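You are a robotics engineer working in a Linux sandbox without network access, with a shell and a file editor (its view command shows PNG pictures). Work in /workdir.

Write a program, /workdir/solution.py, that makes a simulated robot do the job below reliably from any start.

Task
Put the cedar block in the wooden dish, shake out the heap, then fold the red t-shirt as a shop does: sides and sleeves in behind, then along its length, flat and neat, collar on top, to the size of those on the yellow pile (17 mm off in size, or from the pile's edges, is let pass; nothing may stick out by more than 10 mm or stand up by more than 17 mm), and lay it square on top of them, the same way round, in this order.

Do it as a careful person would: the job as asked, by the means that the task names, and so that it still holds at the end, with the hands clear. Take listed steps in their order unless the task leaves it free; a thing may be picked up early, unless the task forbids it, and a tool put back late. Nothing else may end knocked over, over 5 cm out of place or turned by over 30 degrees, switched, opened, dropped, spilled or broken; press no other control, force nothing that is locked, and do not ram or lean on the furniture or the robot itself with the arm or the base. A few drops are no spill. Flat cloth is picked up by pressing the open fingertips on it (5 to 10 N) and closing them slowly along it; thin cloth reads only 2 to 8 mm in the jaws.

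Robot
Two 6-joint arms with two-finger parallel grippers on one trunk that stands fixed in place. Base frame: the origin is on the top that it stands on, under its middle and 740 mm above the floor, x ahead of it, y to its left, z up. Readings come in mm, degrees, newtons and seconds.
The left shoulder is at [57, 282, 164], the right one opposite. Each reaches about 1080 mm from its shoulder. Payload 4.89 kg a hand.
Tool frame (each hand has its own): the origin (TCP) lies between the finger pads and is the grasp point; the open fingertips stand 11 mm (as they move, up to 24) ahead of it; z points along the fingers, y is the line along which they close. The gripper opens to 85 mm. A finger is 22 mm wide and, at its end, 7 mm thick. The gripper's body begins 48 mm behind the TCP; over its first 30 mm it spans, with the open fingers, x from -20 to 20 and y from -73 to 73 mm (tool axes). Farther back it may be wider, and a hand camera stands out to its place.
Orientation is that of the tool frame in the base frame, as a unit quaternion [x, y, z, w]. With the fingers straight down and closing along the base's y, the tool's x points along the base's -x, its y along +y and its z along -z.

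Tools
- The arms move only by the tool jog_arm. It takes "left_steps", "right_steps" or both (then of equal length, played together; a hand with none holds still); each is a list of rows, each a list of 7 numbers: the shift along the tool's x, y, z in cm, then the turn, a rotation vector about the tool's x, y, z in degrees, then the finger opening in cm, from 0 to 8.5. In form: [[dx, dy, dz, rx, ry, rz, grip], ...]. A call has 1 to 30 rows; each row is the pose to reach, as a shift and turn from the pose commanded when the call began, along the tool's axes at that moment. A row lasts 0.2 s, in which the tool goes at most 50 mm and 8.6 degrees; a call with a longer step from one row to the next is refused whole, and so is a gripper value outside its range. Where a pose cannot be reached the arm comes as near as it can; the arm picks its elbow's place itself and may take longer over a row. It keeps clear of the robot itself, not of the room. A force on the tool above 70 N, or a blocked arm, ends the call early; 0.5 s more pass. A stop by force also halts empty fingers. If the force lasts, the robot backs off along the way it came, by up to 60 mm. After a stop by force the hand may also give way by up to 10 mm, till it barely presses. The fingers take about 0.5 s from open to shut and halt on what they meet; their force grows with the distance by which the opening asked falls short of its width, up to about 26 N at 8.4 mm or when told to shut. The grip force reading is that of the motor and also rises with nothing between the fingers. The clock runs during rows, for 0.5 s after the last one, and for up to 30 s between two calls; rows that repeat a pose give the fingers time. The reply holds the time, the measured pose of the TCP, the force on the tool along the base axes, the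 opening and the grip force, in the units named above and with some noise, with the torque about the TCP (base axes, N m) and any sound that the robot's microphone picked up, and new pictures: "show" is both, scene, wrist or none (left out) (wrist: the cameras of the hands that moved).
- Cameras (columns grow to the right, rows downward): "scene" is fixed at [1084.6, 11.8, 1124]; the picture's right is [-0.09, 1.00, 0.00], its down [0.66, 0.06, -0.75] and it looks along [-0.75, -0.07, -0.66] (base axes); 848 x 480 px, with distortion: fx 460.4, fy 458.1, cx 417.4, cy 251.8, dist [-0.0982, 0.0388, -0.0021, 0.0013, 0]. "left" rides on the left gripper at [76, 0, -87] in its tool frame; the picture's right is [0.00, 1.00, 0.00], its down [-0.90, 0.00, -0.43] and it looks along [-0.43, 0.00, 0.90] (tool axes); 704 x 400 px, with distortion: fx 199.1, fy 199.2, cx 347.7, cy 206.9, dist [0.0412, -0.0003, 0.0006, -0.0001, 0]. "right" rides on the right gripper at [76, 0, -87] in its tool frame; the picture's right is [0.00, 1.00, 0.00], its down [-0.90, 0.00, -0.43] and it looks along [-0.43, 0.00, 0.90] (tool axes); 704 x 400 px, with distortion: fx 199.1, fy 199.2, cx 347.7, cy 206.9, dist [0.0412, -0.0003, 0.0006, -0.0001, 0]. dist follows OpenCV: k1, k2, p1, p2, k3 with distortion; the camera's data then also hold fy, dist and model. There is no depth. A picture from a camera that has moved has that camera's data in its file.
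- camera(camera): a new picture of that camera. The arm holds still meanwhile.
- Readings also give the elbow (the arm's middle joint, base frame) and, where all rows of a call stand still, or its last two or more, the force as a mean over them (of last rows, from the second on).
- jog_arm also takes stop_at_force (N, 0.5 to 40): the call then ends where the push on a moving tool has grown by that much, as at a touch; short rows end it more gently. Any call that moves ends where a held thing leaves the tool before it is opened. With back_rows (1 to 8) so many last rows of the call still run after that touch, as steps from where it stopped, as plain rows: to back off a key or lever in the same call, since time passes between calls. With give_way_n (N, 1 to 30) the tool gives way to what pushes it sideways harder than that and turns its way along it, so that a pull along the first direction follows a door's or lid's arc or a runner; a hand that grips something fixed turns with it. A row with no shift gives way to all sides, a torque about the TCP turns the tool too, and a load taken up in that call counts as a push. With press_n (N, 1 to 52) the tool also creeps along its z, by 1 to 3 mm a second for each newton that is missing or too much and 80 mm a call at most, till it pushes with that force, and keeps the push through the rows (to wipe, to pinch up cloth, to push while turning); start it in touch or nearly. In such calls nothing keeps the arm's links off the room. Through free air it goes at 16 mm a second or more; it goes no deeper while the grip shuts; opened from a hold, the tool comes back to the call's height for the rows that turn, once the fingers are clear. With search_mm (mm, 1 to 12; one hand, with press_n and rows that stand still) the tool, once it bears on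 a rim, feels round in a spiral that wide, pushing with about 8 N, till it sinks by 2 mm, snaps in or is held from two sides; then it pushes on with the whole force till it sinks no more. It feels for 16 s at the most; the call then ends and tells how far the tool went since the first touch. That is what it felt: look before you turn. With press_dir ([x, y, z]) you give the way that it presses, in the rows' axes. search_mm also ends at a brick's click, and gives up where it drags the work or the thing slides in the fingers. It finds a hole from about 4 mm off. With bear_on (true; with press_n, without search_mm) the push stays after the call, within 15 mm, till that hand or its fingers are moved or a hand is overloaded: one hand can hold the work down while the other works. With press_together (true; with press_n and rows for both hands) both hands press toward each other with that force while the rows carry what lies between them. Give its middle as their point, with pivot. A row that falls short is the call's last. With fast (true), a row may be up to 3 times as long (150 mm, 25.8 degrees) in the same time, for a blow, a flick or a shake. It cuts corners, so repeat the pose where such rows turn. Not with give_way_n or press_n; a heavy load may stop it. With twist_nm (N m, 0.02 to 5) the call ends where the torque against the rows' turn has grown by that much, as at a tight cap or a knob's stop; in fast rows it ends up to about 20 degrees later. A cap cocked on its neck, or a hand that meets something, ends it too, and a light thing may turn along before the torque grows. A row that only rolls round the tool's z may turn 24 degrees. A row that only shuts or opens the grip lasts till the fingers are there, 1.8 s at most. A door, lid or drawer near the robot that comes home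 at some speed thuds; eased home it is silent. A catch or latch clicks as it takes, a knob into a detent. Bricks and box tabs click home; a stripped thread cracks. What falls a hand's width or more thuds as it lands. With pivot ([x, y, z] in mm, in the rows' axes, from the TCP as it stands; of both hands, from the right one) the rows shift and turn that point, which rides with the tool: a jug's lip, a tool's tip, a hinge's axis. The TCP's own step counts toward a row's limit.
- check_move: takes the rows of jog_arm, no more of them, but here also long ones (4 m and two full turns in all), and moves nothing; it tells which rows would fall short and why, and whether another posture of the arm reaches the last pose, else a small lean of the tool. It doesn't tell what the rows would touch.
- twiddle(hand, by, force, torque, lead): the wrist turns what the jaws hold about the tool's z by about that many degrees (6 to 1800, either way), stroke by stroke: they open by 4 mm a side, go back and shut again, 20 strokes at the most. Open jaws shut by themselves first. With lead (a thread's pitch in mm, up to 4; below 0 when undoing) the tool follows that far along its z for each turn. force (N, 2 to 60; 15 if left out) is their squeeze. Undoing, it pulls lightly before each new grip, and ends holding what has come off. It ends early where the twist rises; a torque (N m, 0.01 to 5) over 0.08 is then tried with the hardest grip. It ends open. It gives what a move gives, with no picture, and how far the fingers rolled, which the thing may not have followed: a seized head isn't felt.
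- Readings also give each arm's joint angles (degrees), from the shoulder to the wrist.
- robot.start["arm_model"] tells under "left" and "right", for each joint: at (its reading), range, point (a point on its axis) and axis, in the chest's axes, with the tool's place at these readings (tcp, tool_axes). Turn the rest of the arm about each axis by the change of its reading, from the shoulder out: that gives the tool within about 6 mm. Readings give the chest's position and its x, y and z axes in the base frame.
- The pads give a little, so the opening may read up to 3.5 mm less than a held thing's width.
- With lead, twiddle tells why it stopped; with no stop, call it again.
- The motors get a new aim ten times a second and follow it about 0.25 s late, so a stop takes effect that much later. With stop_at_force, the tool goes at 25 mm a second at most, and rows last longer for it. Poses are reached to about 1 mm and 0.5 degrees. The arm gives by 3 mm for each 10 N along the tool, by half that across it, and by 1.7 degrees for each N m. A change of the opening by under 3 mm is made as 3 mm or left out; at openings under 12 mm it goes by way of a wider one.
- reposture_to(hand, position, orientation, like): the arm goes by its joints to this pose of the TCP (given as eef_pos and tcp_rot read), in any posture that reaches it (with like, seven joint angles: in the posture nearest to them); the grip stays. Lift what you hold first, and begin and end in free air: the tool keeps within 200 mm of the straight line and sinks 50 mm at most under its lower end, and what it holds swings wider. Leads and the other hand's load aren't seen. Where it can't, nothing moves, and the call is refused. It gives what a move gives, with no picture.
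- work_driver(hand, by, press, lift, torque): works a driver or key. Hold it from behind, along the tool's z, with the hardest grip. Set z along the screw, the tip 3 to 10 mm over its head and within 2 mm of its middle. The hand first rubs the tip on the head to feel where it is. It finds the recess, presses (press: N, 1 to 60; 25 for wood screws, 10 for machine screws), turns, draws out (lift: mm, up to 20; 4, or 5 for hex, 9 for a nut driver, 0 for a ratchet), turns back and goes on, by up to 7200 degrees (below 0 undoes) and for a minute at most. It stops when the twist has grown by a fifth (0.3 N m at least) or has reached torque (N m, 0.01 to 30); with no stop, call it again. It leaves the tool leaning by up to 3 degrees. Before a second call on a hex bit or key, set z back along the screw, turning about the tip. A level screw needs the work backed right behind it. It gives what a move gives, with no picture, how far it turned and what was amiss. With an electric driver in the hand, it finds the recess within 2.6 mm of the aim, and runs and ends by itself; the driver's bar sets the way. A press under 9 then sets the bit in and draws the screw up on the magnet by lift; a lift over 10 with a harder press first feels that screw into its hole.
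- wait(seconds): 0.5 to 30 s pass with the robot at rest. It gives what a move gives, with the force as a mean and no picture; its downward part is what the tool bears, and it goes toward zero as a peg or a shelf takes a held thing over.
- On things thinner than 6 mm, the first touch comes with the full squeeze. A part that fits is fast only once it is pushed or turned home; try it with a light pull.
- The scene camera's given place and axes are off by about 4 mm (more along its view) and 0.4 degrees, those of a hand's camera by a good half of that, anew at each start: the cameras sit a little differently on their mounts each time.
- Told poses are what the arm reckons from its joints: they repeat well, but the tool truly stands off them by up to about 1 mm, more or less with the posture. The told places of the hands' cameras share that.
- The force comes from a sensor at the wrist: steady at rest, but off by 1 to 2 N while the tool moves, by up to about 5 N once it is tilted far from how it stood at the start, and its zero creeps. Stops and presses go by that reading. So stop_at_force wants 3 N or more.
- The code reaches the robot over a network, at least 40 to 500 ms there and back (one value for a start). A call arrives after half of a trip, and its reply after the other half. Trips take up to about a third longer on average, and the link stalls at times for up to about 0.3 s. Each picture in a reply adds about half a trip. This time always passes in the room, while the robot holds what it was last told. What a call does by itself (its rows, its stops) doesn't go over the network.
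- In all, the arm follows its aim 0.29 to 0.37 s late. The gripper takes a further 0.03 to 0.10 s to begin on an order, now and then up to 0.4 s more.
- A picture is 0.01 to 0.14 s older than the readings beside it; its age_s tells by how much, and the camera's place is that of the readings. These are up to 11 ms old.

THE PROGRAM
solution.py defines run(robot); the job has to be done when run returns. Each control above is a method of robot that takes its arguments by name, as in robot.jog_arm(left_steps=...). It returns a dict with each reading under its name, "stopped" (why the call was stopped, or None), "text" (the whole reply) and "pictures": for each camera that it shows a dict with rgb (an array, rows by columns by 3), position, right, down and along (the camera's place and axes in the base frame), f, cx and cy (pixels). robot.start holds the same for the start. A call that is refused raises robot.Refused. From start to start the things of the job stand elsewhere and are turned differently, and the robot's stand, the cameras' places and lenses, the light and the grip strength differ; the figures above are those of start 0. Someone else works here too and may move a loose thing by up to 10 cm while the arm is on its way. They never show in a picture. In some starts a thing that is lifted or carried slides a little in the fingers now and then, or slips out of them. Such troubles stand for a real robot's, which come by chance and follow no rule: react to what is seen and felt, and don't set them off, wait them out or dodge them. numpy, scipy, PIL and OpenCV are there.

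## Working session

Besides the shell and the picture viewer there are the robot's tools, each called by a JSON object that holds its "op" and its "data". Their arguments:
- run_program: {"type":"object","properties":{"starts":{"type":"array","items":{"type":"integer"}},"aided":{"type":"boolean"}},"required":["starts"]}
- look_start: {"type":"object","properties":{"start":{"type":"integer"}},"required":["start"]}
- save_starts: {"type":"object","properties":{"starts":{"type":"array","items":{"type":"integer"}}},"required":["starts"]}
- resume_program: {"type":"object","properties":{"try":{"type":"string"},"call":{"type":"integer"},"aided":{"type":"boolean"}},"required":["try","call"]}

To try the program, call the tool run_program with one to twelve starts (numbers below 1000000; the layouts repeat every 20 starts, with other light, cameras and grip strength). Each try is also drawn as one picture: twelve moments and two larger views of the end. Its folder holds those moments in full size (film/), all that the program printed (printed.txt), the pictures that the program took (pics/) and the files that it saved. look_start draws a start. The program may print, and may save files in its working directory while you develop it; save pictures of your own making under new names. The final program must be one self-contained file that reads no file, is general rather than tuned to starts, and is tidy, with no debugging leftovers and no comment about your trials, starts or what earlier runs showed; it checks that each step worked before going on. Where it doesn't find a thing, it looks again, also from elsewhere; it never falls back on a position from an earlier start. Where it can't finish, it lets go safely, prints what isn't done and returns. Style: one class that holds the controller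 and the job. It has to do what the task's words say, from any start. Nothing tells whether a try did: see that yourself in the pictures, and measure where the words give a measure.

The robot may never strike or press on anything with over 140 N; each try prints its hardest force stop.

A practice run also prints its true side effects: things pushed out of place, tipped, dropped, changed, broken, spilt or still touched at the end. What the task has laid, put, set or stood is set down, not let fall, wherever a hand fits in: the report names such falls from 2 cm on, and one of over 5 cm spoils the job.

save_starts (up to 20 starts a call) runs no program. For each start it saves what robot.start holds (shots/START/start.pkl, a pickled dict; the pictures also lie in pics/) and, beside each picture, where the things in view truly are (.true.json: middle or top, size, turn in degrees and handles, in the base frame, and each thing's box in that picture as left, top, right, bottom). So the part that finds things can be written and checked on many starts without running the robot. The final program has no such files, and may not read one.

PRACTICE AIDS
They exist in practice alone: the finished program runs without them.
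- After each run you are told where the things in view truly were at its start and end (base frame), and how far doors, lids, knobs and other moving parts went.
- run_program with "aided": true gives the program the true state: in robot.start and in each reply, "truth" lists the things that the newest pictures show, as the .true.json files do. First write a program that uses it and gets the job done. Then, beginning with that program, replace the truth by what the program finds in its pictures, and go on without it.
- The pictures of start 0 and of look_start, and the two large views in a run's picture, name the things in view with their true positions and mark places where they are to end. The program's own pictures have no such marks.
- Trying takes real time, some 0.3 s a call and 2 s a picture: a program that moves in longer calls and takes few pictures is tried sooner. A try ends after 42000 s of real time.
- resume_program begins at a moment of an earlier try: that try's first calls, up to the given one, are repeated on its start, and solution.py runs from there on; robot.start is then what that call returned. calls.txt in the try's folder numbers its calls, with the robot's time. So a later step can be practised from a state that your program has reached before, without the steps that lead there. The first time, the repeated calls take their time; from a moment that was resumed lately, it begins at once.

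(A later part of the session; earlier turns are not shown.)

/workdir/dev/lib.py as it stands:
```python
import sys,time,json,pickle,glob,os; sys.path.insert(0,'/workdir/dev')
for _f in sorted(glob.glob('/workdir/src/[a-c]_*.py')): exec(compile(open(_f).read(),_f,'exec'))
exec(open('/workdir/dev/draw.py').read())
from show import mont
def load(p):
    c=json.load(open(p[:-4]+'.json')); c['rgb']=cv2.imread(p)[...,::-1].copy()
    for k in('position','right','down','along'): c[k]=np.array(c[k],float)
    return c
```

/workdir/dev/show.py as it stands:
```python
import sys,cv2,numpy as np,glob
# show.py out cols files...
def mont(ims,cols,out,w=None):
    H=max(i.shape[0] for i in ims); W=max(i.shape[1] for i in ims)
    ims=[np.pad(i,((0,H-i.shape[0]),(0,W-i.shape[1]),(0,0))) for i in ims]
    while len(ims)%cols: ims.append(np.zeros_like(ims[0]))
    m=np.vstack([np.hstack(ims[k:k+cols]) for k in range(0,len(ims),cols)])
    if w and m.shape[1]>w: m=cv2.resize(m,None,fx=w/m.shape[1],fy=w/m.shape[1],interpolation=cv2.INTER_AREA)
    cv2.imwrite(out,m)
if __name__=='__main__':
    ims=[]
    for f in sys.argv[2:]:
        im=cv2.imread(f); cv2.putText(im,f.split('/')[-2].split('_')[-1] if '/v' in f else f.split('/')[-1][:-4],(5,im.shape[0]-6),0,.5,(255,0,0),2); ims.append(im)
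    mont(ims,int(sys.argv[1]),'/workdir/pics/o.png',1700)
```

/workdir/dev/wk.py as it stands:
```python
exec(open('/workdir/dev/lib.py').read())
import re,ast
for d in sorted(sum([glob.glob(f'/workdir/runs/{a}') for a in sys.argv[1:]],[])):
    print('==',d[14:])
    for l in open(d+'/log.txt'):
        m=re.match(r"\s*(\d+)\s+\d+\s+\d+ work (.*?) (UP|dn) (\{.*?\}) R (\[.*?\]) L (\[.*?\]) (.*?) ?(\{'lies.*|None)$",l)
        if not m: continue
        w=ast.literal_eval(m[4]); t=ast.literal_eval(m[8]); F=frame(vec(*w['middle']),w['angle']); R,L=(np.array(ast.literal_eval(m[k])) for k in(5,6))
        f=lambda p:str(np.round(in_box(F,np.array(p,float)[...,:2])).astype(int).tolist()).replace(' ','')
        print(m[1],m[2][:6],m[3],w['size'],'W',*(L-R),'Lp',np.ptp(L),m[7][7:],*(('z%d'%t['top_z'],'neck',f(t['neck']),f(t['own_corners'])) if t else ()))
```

```bash
cd /workdir; cat > dev/fin.sh <<'E'
cd /workdir; n=${1:-$(ls runs | tail -1 | cut -c1-3)}; python3 dev/wk.py "$n*" | sed 's/ \[\[.*\],\[\(.*\)\]\]$/ cuff \1/'; grep -H 'setback\|relief' runs/${n}_*/log.txt | sed "s/runs.//;s/{'lies.*'top_z': \([0-9]*\).*/z\1/" | cut -c1-150
f=""; for d in runs/${n}_*; do echo $d $(grep -o '== [a-z_]*' $d/log.txt | cut -c4-7 | tr '\n' ' '); f="$f $(ls $d/v*.jpg | tail -1)"; done; python3 dev/show.py 4 $f
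E
sh dev/fin.sh
```

```text
== 038_start102
74 one si dn [424, 235] W 232 232 233 235 235 295 273 183 Lp 10  z31 neck [202,36] cuff 93,-178
80 strip dn [424, 174] W 174 175 173 175 173 171 175 175 Lp 8  z40 neck [204,-1] cuff 97,-10
88 packet UP [235, 189] W 177 183 190 187 189 191 187 192 Lp 9  z46 neck [-95,4] cuff 3,-22
98 packet UP [231, 198] W 197 205 205 199 201 196 196 198 Lp 8 [1, -2, 11, 4] off [1, 5] turn 0.0 z78 neck [-102,-4] cuff -15,-25
103 packet UP [232, 200] W 196 202 204 203 201 196 197 199 Lp 8 [1, 0, 11, 4] off [1, 4] turn 0.3 z78 neck [-102,-1] cuff -14,-24
== 038_start104
77 None dn [431, 262] W 195 262 272 245 282 318 284 187 Lp 5  z30 neck [209,42] cuff 97,-193
== 038_start108
76 one si dn [432, 240] W 230 239 240 238 290 331 299 216 Lp 3  z22 neck [213,19] cuff 102,-220
82 strip dn [432, 174] W 169 175 175 173 175 171 173 177 Lp 3  z32 neck [214,-17] cuff 96,30
90 packet UP [231, 178] W 173 178 176 179 179 178 181 183 Lp 10  z43 neck [-107,-24] cuff 2,-35
100 packet UP [229, 184] W 184 184 183 187 188 186 184 178 Lp 4 [2, -2, -1, 2] off [-1, -1] turn -3.7 z79 neck [-105,-18] cuff -13,-37
105 packet UP [229, 185] W 184 184 183 184 188 188 184 179 Lp 5 [2, -2, 0, 2] off [-1, -1] turn -3.9 z74 neck [-107,-18] cuff -13,-36
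== 038_start111
136 one si dn [446, 246] W 237 242 245 245 291 331 301 212 Lp 4  z22 neck [213,21] cuff 110,-216
142 strip dn [448, 174] W 168 173 174 174 176 175 176 169 Lp 5  z43 neck [215,-14] cuff 110,47
150 packet UP [230, 181] W 169 175 179 181 180 181 182 184 Lp 11  z41 neck [-105,-21] cuff 13,29
160 packet UP [228, 185] W 186 186 186 187 184 180 180 180 Lp 5 [-3, 3, 5, -2] off [-6, 2] turn -5.6 z70 neck [-101,-17] cuff 7,35
165 packet UP [228, 184] W 186 187 186 184 185 180 178 180 Lp 5 [-1, 3, 5, -1] off [-5, 2] turn -5.3 z71 neck [-103,-17] cuff 7,34
== 038_start112
66 one si dn [440, 245] W 245 243 240 243 248 316 331 235 Lp 7  z21 neck [203,38] cuff 125,-211
72 strip dn [441, 175] W 175 173 175 176 177 174 177 181 Lp 5  z28 neck [204,1] cuff 123,48
80 packet UP [231, 180] W 177 177 178 178 181 181 180 182 Lp 4  z35 neck [-98,-5] cuff -28,-14
90 packet UP [224, 185] W 189 187 185 183 185 183 181 181 Lp 6 [-2, 0, 11, -7] off [-2, 5] turn -2.1 z71 neck [-98,6] cuff -38,-13
95 packet UP [224, 185] W 189 187 185 183 185 183 182 182 Lp 6 [-2, 0, 11, -7] off [-2, 5] turn -2.0 z71 neck [-98,6] cuff -37,-13
== 038_start116
66 one si dn [435, 237] W 231 234 235 237 238 303 323 225 Lp 7  z28 neck [199,40] cuff 129,-204
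72 strip dn [437, 180] W 179 181 180 180 178 175 180 171 Lp 9  z27 neck [198,8] cuff 124,35
80 packet UP [218, 185] W 180 184 186 188 187 185 182 184 Lp 3  z39 neck [-93,11] cuff -36,-32
90 packet UP [209, 191] W 186 192 194 194 192 189 187 184 Lp 4 [-18, -2, -2, 8] off [-6, -5] turn 2.4 z73 neck [-97,16] cuff -50,-31
95 packet UP [209, 191] W 189 192 194 194 192 189 187 184 Lp 5 [-18, -4, -4, 8] off [-4, -6] turn 2.4 z70 neck [-99,17] cuff -52,-30
== 038_start117
123 one si dn [446, 240] W 234 238 239 240 243 314 310 207 Lp 6  z30 neck [209,33] cuff 120,-212
129 strip dn [441, 171] W 163 170 172 171 173 170 173 172 Lp 5  z30 neck [210,-1] cuff 120,48
137 packet UP [226, 176] W 170 172 174 175 176 176 178 176 Lp 4  z40 neck [-101,-2] cuff 10,-58
147 packet UP [220, 177] W 178 178 178 179 177 178 176 172 Lp 1 [-11, 2, -2, -7] off [-8, 2] turn -2.0 z79 neck [-102,9] cuff 3,-58
152 packet UP [221, 178] W 176 177 179 180 177 177 175 172 Lp 2 [-12, 4, -2, -7] off [-8, 1] turn -2.1 z79 neck [-102,9] cuff 5,-59
== 038_start118
134 one si dn [438, 250] W 245 248 250 250 293 325 314 220 Lp 2  z20 neck [214,30] cuff 119,-215
140 strip dn [440, 175] W 167 176 175 176 177 175 176 178 Lp 3  z28 neck [215,-9] cuff 118,47
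148 packet UP [228, 184] W 172 178 183 184 185 185 184 184 Lp 7  z42 neck [-101,-10] cuff 21,-50
158 packet UP [223, 181] W 177 180 182 181 181 181 181 181 Lp 3 [-1, -6, 1, -5] off [-1, 3] turn -3.0 z80 neck [-102,-1] cuff 13,-47
163 packet UP [224, 181] W 178 179 182 182 181 182 181 181 Lp 3 [-1, -4, 2, -5] off [-2, 3] turn -3.3 z77 neck [-102,0] cuff 14,-45
== 038_start126
== 038_start127
128 None dn [440, 219] W 186 189 205 221 313 316 261 188 Lp 4  z36 neck [197,-9] cuff 56,-227
== 038_start130
78 one si dn [438, 241] W 230 234 237 240 243 305 315 220 Lp 3  z28 neck [204,43] cuff 127,-203
84 strip dn [442, 175] W 170 175 175 178 178 173 176 175 Lp 3  z29 neck [210,9] cuff 131,19
92 packet UP [229, 187] W 176 178 183 185 188 188 189 193 Lp 8  z43 neck [-107,1] cuff -23,9
102 packet UP [225, 193] W 195 198 197 194 192 188 187 186 Lp 6 [-6, 0, 2, 6] off [-4, -3] turn -1.5 z76 neck [-109,20] cuff -31,6
107 packet UP [226, 194] W 196 199 197 195 192 190 189 187 Lp 5 [-6, 1, 3, 6] off [-5, -3] turn -1.3 z71 neck [-108,21] cuff -30,6
== 038_start134
125 None dn [441, 286] W 166 303 285 267 292 328 304 211 Lp 3  z25 neck [218,49] cuff 117,-196
038_start102/log.txt:110   330  3867 relief [60, 64, 72, 76, 110] z78
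038_start104/log.txt: 77   230  3230 setback: a fold did not come out neatly
038_start108/log.txt:112   320  3781 relief [54, 60, 66, 68, 108] z74
038_start111/log.txt:172   580  5471 relief [58, 64, 66, 68, 110] z71
038_start112/log.txt:102   295  3419 relief [58, 62, 68, 68, 110] z71
038_start116/log.txt: 95   297  3293 setback: the shirt has lost its shape
038_start117/log.txt:153   499  4936 setback: the shirt does not lie square on the pile
038_start118/log.txt:170   560  5634 relief [50, 56, 64, 66, 68] z77
038_start127/log.txt:128   457  4664 setback: a fold did not come out neatly
038_start130/log.txt:108   303  3647 setback: the shirt does not lie square on the pile
038_start134/log.txt:125   480  4283 setback: a fold did not come out neatly
runs/038_start102 move draw open open rela firs seco coll stac
runs/038_start104 move draw open open rela firs
runs/038_start108 move draw open open rela firs seco coll stac
runs/038_start111 move draw open open rela rela rela rela rela open rela firs seco coll stac
runs/038_start112 move draw open rela firs seco coll stac
runs/038_start116 move draw open rela firs seco coll stac
runs/038_start117 move draw open rela rela rela rela rela open rela firs seco coll stac
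runs/038_start118 move draw open open rela rela rela rela rela open rela firs seco coll stac
runs/038_start126 move draw open draw open draw open draw open draw open draw open draw open draw open draw open draw open draw open draw open draw
runs/038_start127 move draw open open open open open rela open rela firs
runs/038_start130 move draw open rela rela firs seco coll stac
runs/038_start134 move draw open rela rela rela rela rela open rela firs
```

View /workdir/pics/o.png

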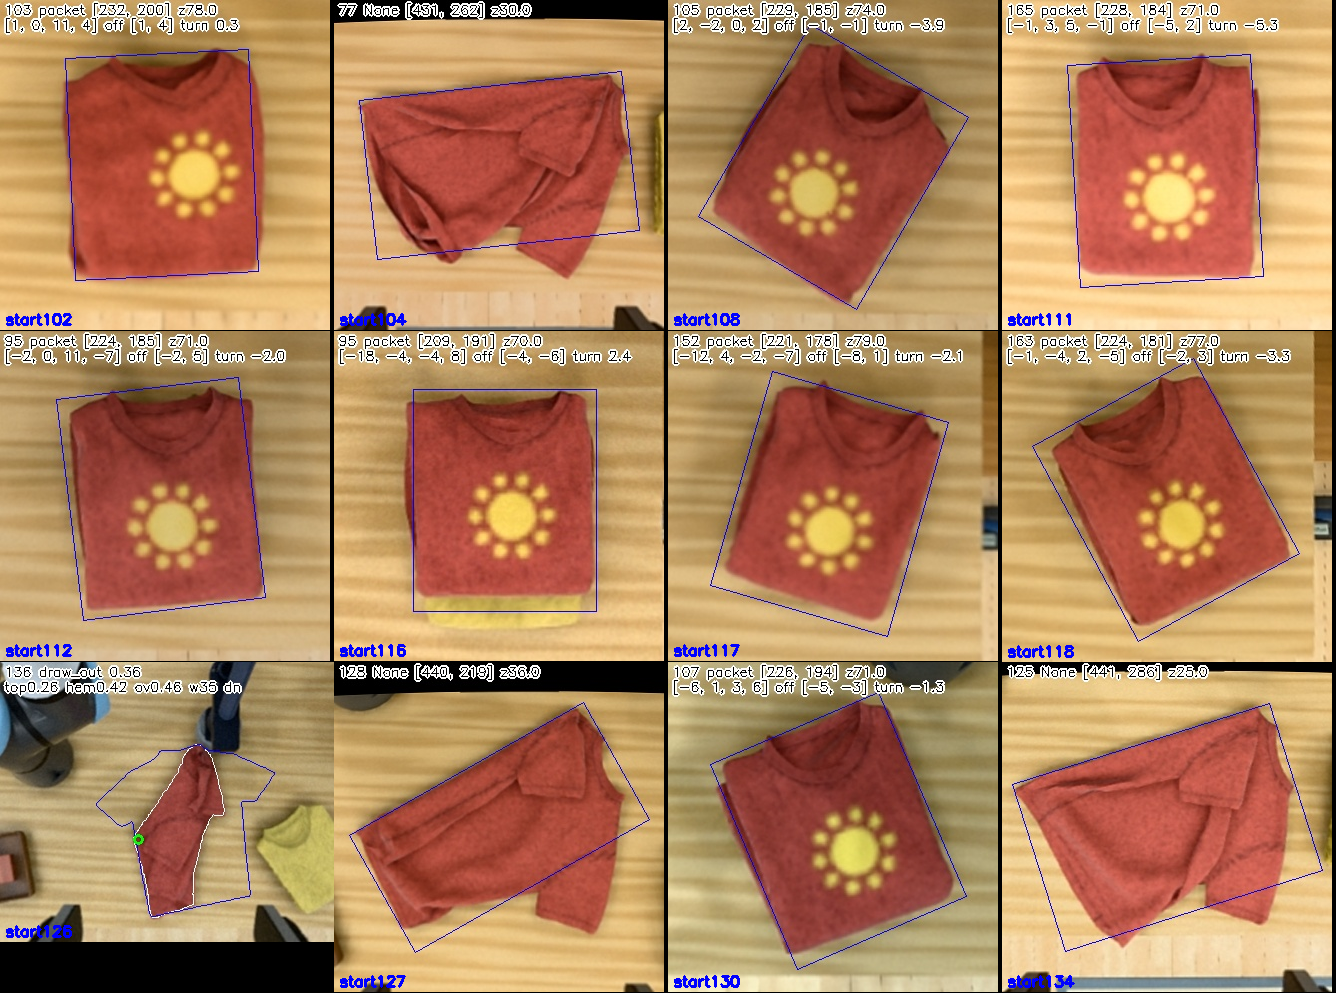

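```bash
cd /workdir && python3 dev/lg.py 038 111:40:130 117:40:115 118:50:125 134:40 126:30:70 104:40 127:40| cut -c1-230; python3 dev/show.py 6 $(ls runs/038_start111/v* | sed -n '4,9p') $(ls runs/038_start117/v* | sed -n '3,8p') $(ls runs/038_start118/v* | sed -n '4,9p') $(ls runs/038_start134/v* | tail -7 | head -6)  $(ls runs/038_start127/v* | tail -7 | head -6) $(ls runs/038_start104/v* | head -5)
```

```text
== 111
   pinched l[108,58,0,3,12,1] o=6.3 F12 r[376,72,0,183] o=4.5 F12   lay at [165,-272,126]
49 cloth top0.49 hem0.32 ov0.63 w36 UP CUT 0.4751 cloth top0.55 hem0.37 ov0.64 w39 UP 0.47   == open_up   pinched l[342,-98,0,-109] o=5.1 F6 r[238,-392,0,41,18,16] o=3.6 F7   lay at [224,-283,126]
61 cloth top0.89 hem0.97 ov0.96 w12 dn 0.95   == relay   pinched l[180,-90,0,22] o=2.7 F5 r[410,4,0,202] o=3.6 F8   lay at [153,-50,90]
71 cloth top0.50 hem0.96 ov0.92 w19 UP 0.83   == relay   pinched l[502,80,0,-90] o=3.9 F5 r[500,-198,0,90] o=5.1 F6   lay at [165,-38,78]
80 cloth top0.89 hem0.95 ov0.94 w11 dn 0.93   == relay   pinched l[542,28,0,-99] o=4.5 F4 r[506,-200,0,81] o=3.6 F6   lay at [153,-62,90]
89 cloth top0.54 hem0.98 ov0.93 w18 UP 0.85   == relay   pinched l[506,72,0,-92] o=3.9 F6 r[498,-214,0,88] o=3.6 F6   lay at [189,-50,84]
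98 cloth top0.89 hem0.97 ov0.93 w11 dn 0.92   == relay   pinched l[558,16,0,-102] o=3.3 F4 r[510,-212,0,78] o=4.5 F6   lay at [153,-62,90]
107 cloth top0.54 hem0.97 ov0.93 w20 UP 0.87   == open_up   pinched l[508,70,0,-186] o=4.8 F5 r[162,108,0,-6] o=2.4 F6   lay at [224,-283,126]
118 cloth top0.95 hem0.98 ov0.94 w11 UP 0.94   == relay   pinched l[320,40,0,-139] o=4.8 F5 r[110,-142,0,41,18,16] o=5.7 F10   lay at [165,-272,126]
127 cloth top0.93 hem0.98 ov0.94 w13 UP 0.91   == first_side   pinched l[514,-144,0,-147] o=3.9 F4 r[207,-346,0,33,20,13] o=3.9 F6
== 117
   lay at [247,-155,102]
46 cloth top0.90 hem0.38 ov0.77 w31 UP 0.68   == relay   pinched l[486,-116,0,-191,12,-2] o=4.4 F4 r[314,34,0,-41] o=5.4 F9   lay at [153,-62,90]
56 cloth top0.71 hem0.99 ov0.93 w14 UP 0.9   == relay   pinched l[508,90,0,-90] o=4.8 F6 r[506,-196,0,90] o=4.1 F9   lay at [189,-50,90]
65 cloth top0.78 hem0.92 ov0.96 w15 dn 0.95   == relay   pinched l[520,60,0,-90] o=4.1 F7 r[522,-188,0,90] o=5.1 F6   lay at [153,-50,90]
74 cloth top0.60 hem0.93 ov0.93 w23 UP 0.88   == relay   pinched l[478,98,0,-87] o=5.1 F5 r[492,-180,0,93] o=5.1 F8   lay at [189,-50,90]
83 cloth top0.92 hem0.96 ov0.97 w15 dn 0.96   == relay   pinched l[508,84,0,-87] o=5.4 F5 r[522,-164,0,93] o=5.1 F5   lay at [153,-50,90]
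92 cloth top0.66 hem0.97 ov0.92 w22 UP 0.85   == open_up   pinched l[240,136,0,-8] o=4.4 F8 r[500,98,0,172] o=4.1 F4   lay at [188,-283,126]
103 cloth top0.89 hem0.97 ov0.96 w19 dn 0.95   == relay   pinched l[126,-86,0,21] o=4.1 F4 r[368,6,0,201] o=6.1 F8   lay at [153,-50,90]
113 cloth top0.91 hem0.98 ov0.93 w18 UP 0.94   == first_side
== 118
   pinched l[382,-136,0,-114] o=3.1 F5 r[262,-400,0,36,20,14] o=5.1 F9   lay at [188,-271,126]
58 cloth top0.90 hem0.96 ov0.97 w16 dn 0.95   == relay   pinched l[154,-80,0,18] o=4.1 F5 r[392,-2,0,198] o=4.4 F6   lay at [153,-50,90]
68 cloth top0.69 hem0.96 ov0.95 w24 UP 0.89   == relay   pinched l[496,70,0,-93] o=4.4 F5 r[484,-198,0,87] o=4.4 F6   lay at [177,-50,90]
77 cloth top0.78 hem0.94 ov0.95 w10 dn 0.94   == relay   pinched l[516,72,0,-90] o=4.8 F5 r[514,-174,0,90] o=3.7 F7   lay at [153,-50,90]
86 cloth top0.41 hem0.97 ov0.92 w25 UP 0.84   == relay   pinched l[490,90,0,-90] o=4.4 F5 r[490,-188,0,90] o=4.1 F6   lay at [189,-50,90]
95 cloth top0.82 hem0.97 ov0.97 w11 dn 0.98   == relay   pinched l[522,80,0,-89] o=4.4 F6 r[526,-178,0,91] o=2.7 F6   lay at [153,-50,90]
104 cloth top0.43 hem0.99 ov0.93 w24 UP 0.84   == open_up   pinched l[490,84,0,-195] o=4.8 F5 r[198,162,0,-15] o=3.7 F6   lay at [188,-271,126]
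115 cloth top0.96 hem0.95 ov0.96 w16 UP 0.97   == relay   pinched l[262,70,0,-133] o=4.4 F6 r[78,-130,0,47,16,18] o=4.4 F9   lay at [165,-50,90]
124 cloth top0.86 hem0.98 ov0.94 w15 UP 0.94   == first_side
== 134
   lay at [165,-97,114]
46 cloth top0.83 hem0.36 ov0.76 w30 UP 0.69   == relay   pinched l[390,6,0,-203,11,-5] o=3.1 F2 r[182,96,0,-23] o=1.9 F7   lay at [118,-62,90]
56 cloth top0.71 hem0.92 ov0.92 w12 UP 0.89   == relay   pinched l[468,94,0,-87] o=4.7 F3 r[482,-188,0,93] o=2.8 F4   lay at [107,-50,84]
65 cloth top0.74 hem0.98 ov0.92 w14 dn 0.92   == relay   pinched l[470,4,0,-100] o=4.7 F4 r[432,-210,0,80] o=3.1 F7   lay at [118,-62,90]
74 cloth top0.37 hem0.92 ov0.89 w18 UP 0.79   == relay   pinched l[466,80,0,-89] o=4.7 F4 r[472,-188,0,91] o=4.0 F4   lay at [107,-38,84]
83 cloth top0.78 hem0.90 ov0.92 w16 dn 0.92   == relay   pinched l[460,74,0,-92] o=4.7 F2 r[450,-186,0,88] o=2.5 F5   lay at [118,-50,90]
92 cloth top0.50 hem0.91 ov0.91 w19 UP 0.87   == open_up   pinched l[474,100,0,-183] o=5.3 F2 r[124,120,0,-3] o=3.7 F7   lay at [118,-15,72]
103 cloth top0.89 hem0.98 ov0.93 w12 UP 0.92   == relay   pinched l[428,80,0,-196] o=1.9 F4 r[162,156,0,-16] o=2.5 F5   lay at [95,-38,78]
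113 cloth top0.88 hem0.98 ov0.93 w17 UP 0.94   == first_side     room -2.3 {'left': [[518,405,276,-5,0,0,32],[432,-217,22,-192,0,0,32]],'right': [[306,-120,462,0,16,8,32],[72,-138,22,8,24,3,32]]}
   pinched l[432,-217,0,-192] o=4.0 F2 r[72,-138,0,8,24,3] o=2.8 F16   lay at [224,-120,108]
125 work None dn  [344,-82], 107.5, [441,286] R [-25,-161,-143,-124,-148,-186,-161,-67] L [141,142,142,143,144,142,143,144]  z25
125 setback: a fold did not come out neatly

== 126
   pinched  r[66,132,0,0,12,0] o=5.2 F4   lay at [71,-39,72]
37 cloth top0.00 hem0.54 ov0.40 w27 dn 0.34   == open_up   == draw_out   pinched  r[274,-44,0,0] o=4.3 F8   lay at [71,-39,72]
46 cloth top0.71 hem0.32 ov0.50 w29 dn 0.44   == open_up   == draw_out   pinched l[440,-220,0,0] o=2.9 F4    lay at [71,-39,72]
55 cloth top0.41 hem0.42 ov0.47 w33 dn 0.39   == open_up   == draw_out   pinched  r[74,-100,0,90] o=3.6 F12   lay at [71,-39,72]
64 cloth top0.39 hem0.42 ov0.50 w31 dn 0.42   == open_up   == draw_out   pinched  r[182,-146,0,0] o=4.3 F9   lay at [71,-39,72]

== 104
   lay at [142,-73,90]
46 cloth top0.00 hem0.70 ov0.54 w43 dn 0.4   == open_up   pinched l[124,12,0,-25,11,-5] o=4.9 F6 r[412,-124,0,155] o=4.1 F7   lay at [188,-283,126]
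57 cloth top0.96 hem0.89 ov0.92 w18 UP 0.86   == relay   pinched l[274,-4,0,-141] o=2.4 F7 r[82,-162,0,69,8,22] o=4.3 F10   lay at [188,-260,120]
67 cloth top0.95 hem0.92 ov0.96 w13 UP 0.94   == first_side   pinched l[542,-174,0,-153] o=4.9 F7 r[220,-339,0,27,21,11] o=1.9 F10   lay at [294,-155,96]
77 work None dn  [409,-124], 96.3, [431,262] R [-65,-131,-141,-114,-150,-188,-153,-60] L [130,131,131,131,132,130,131,127]  z30
77 setback: a fold did not come out neatly

== 127
44 cloth top0.72 hem0.47 ov0.72 w46 UP 0.5   == open_up   pinched l[98,-142,0,-5] o=4.8 F5 r[402,-168,0,175] o=4.4 F16   lay at [188,-271,120]
55 cloth top0.10 hem0.66 ov0.55 w30 dn 0.48   == open_up   pinched l[92,-120,0,-4] o=2.8 F4 r[402,-140,0,176] o=4.8 F7   lay at [224,-283,126]
66 cloth top0.14 hem0.46 ov0.54 w35 dn 0.42   == open_up   pinched l[98,-142,0,0] o=2.8 F2 r[416,-144,0,180] o=4.0 F6   lay at [188,-271,120]
77 cloth top0.00 hem0.58 ov0.47 w28 dn 0.44   == open_up   pinched l[394,-150,0,-114] o=4.0 F4 r[270,-426,0,36,19,14] o=4.8 F11   lay at [224,-295,126]
87 cloth top0.72 hem0.73 ov0.86 w28 UP 0.76   == relay   pinched l[286,-32,0,-142] o=2.0 F4 r[114,-168,0,68,9,22] o=4.0 F11   lay at [200,-319,120]
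97 cloth top0.68 hem0.92 ov0.88 w20 UP 0.76   == open_up   pinched l[562,-178,0,-140] o=4.0 F6 r[264,-426,0,40,18,15] o=3.6 F4   lay at [211,-307,126]
107 cloth top0.67 hem0.71 ov0.79 w31 dn 0.66   == relay   pinched l[472,-264,0,-125] o=4.4 F3 r[338,-458,0,55] o=5.2 F22   lay at [165,-50,78]
116 cloth top0.74 hem0.93 ov0.92 w12 UP 0.83   == first_side   pinched l[469,-208,0,-194] o=4.4 F6 r[114,-117,0,6,24,2] o=2.0 F10   lay at [247,-248,120]
128 work None dn  [325,-188], 119.7, [440,219] R [-76,-77,-96,-113,-205,-207,-151,-78] L [110,112,109,108,108,109,110,110]  z36
128 setback: a fold did not come out neatly
```

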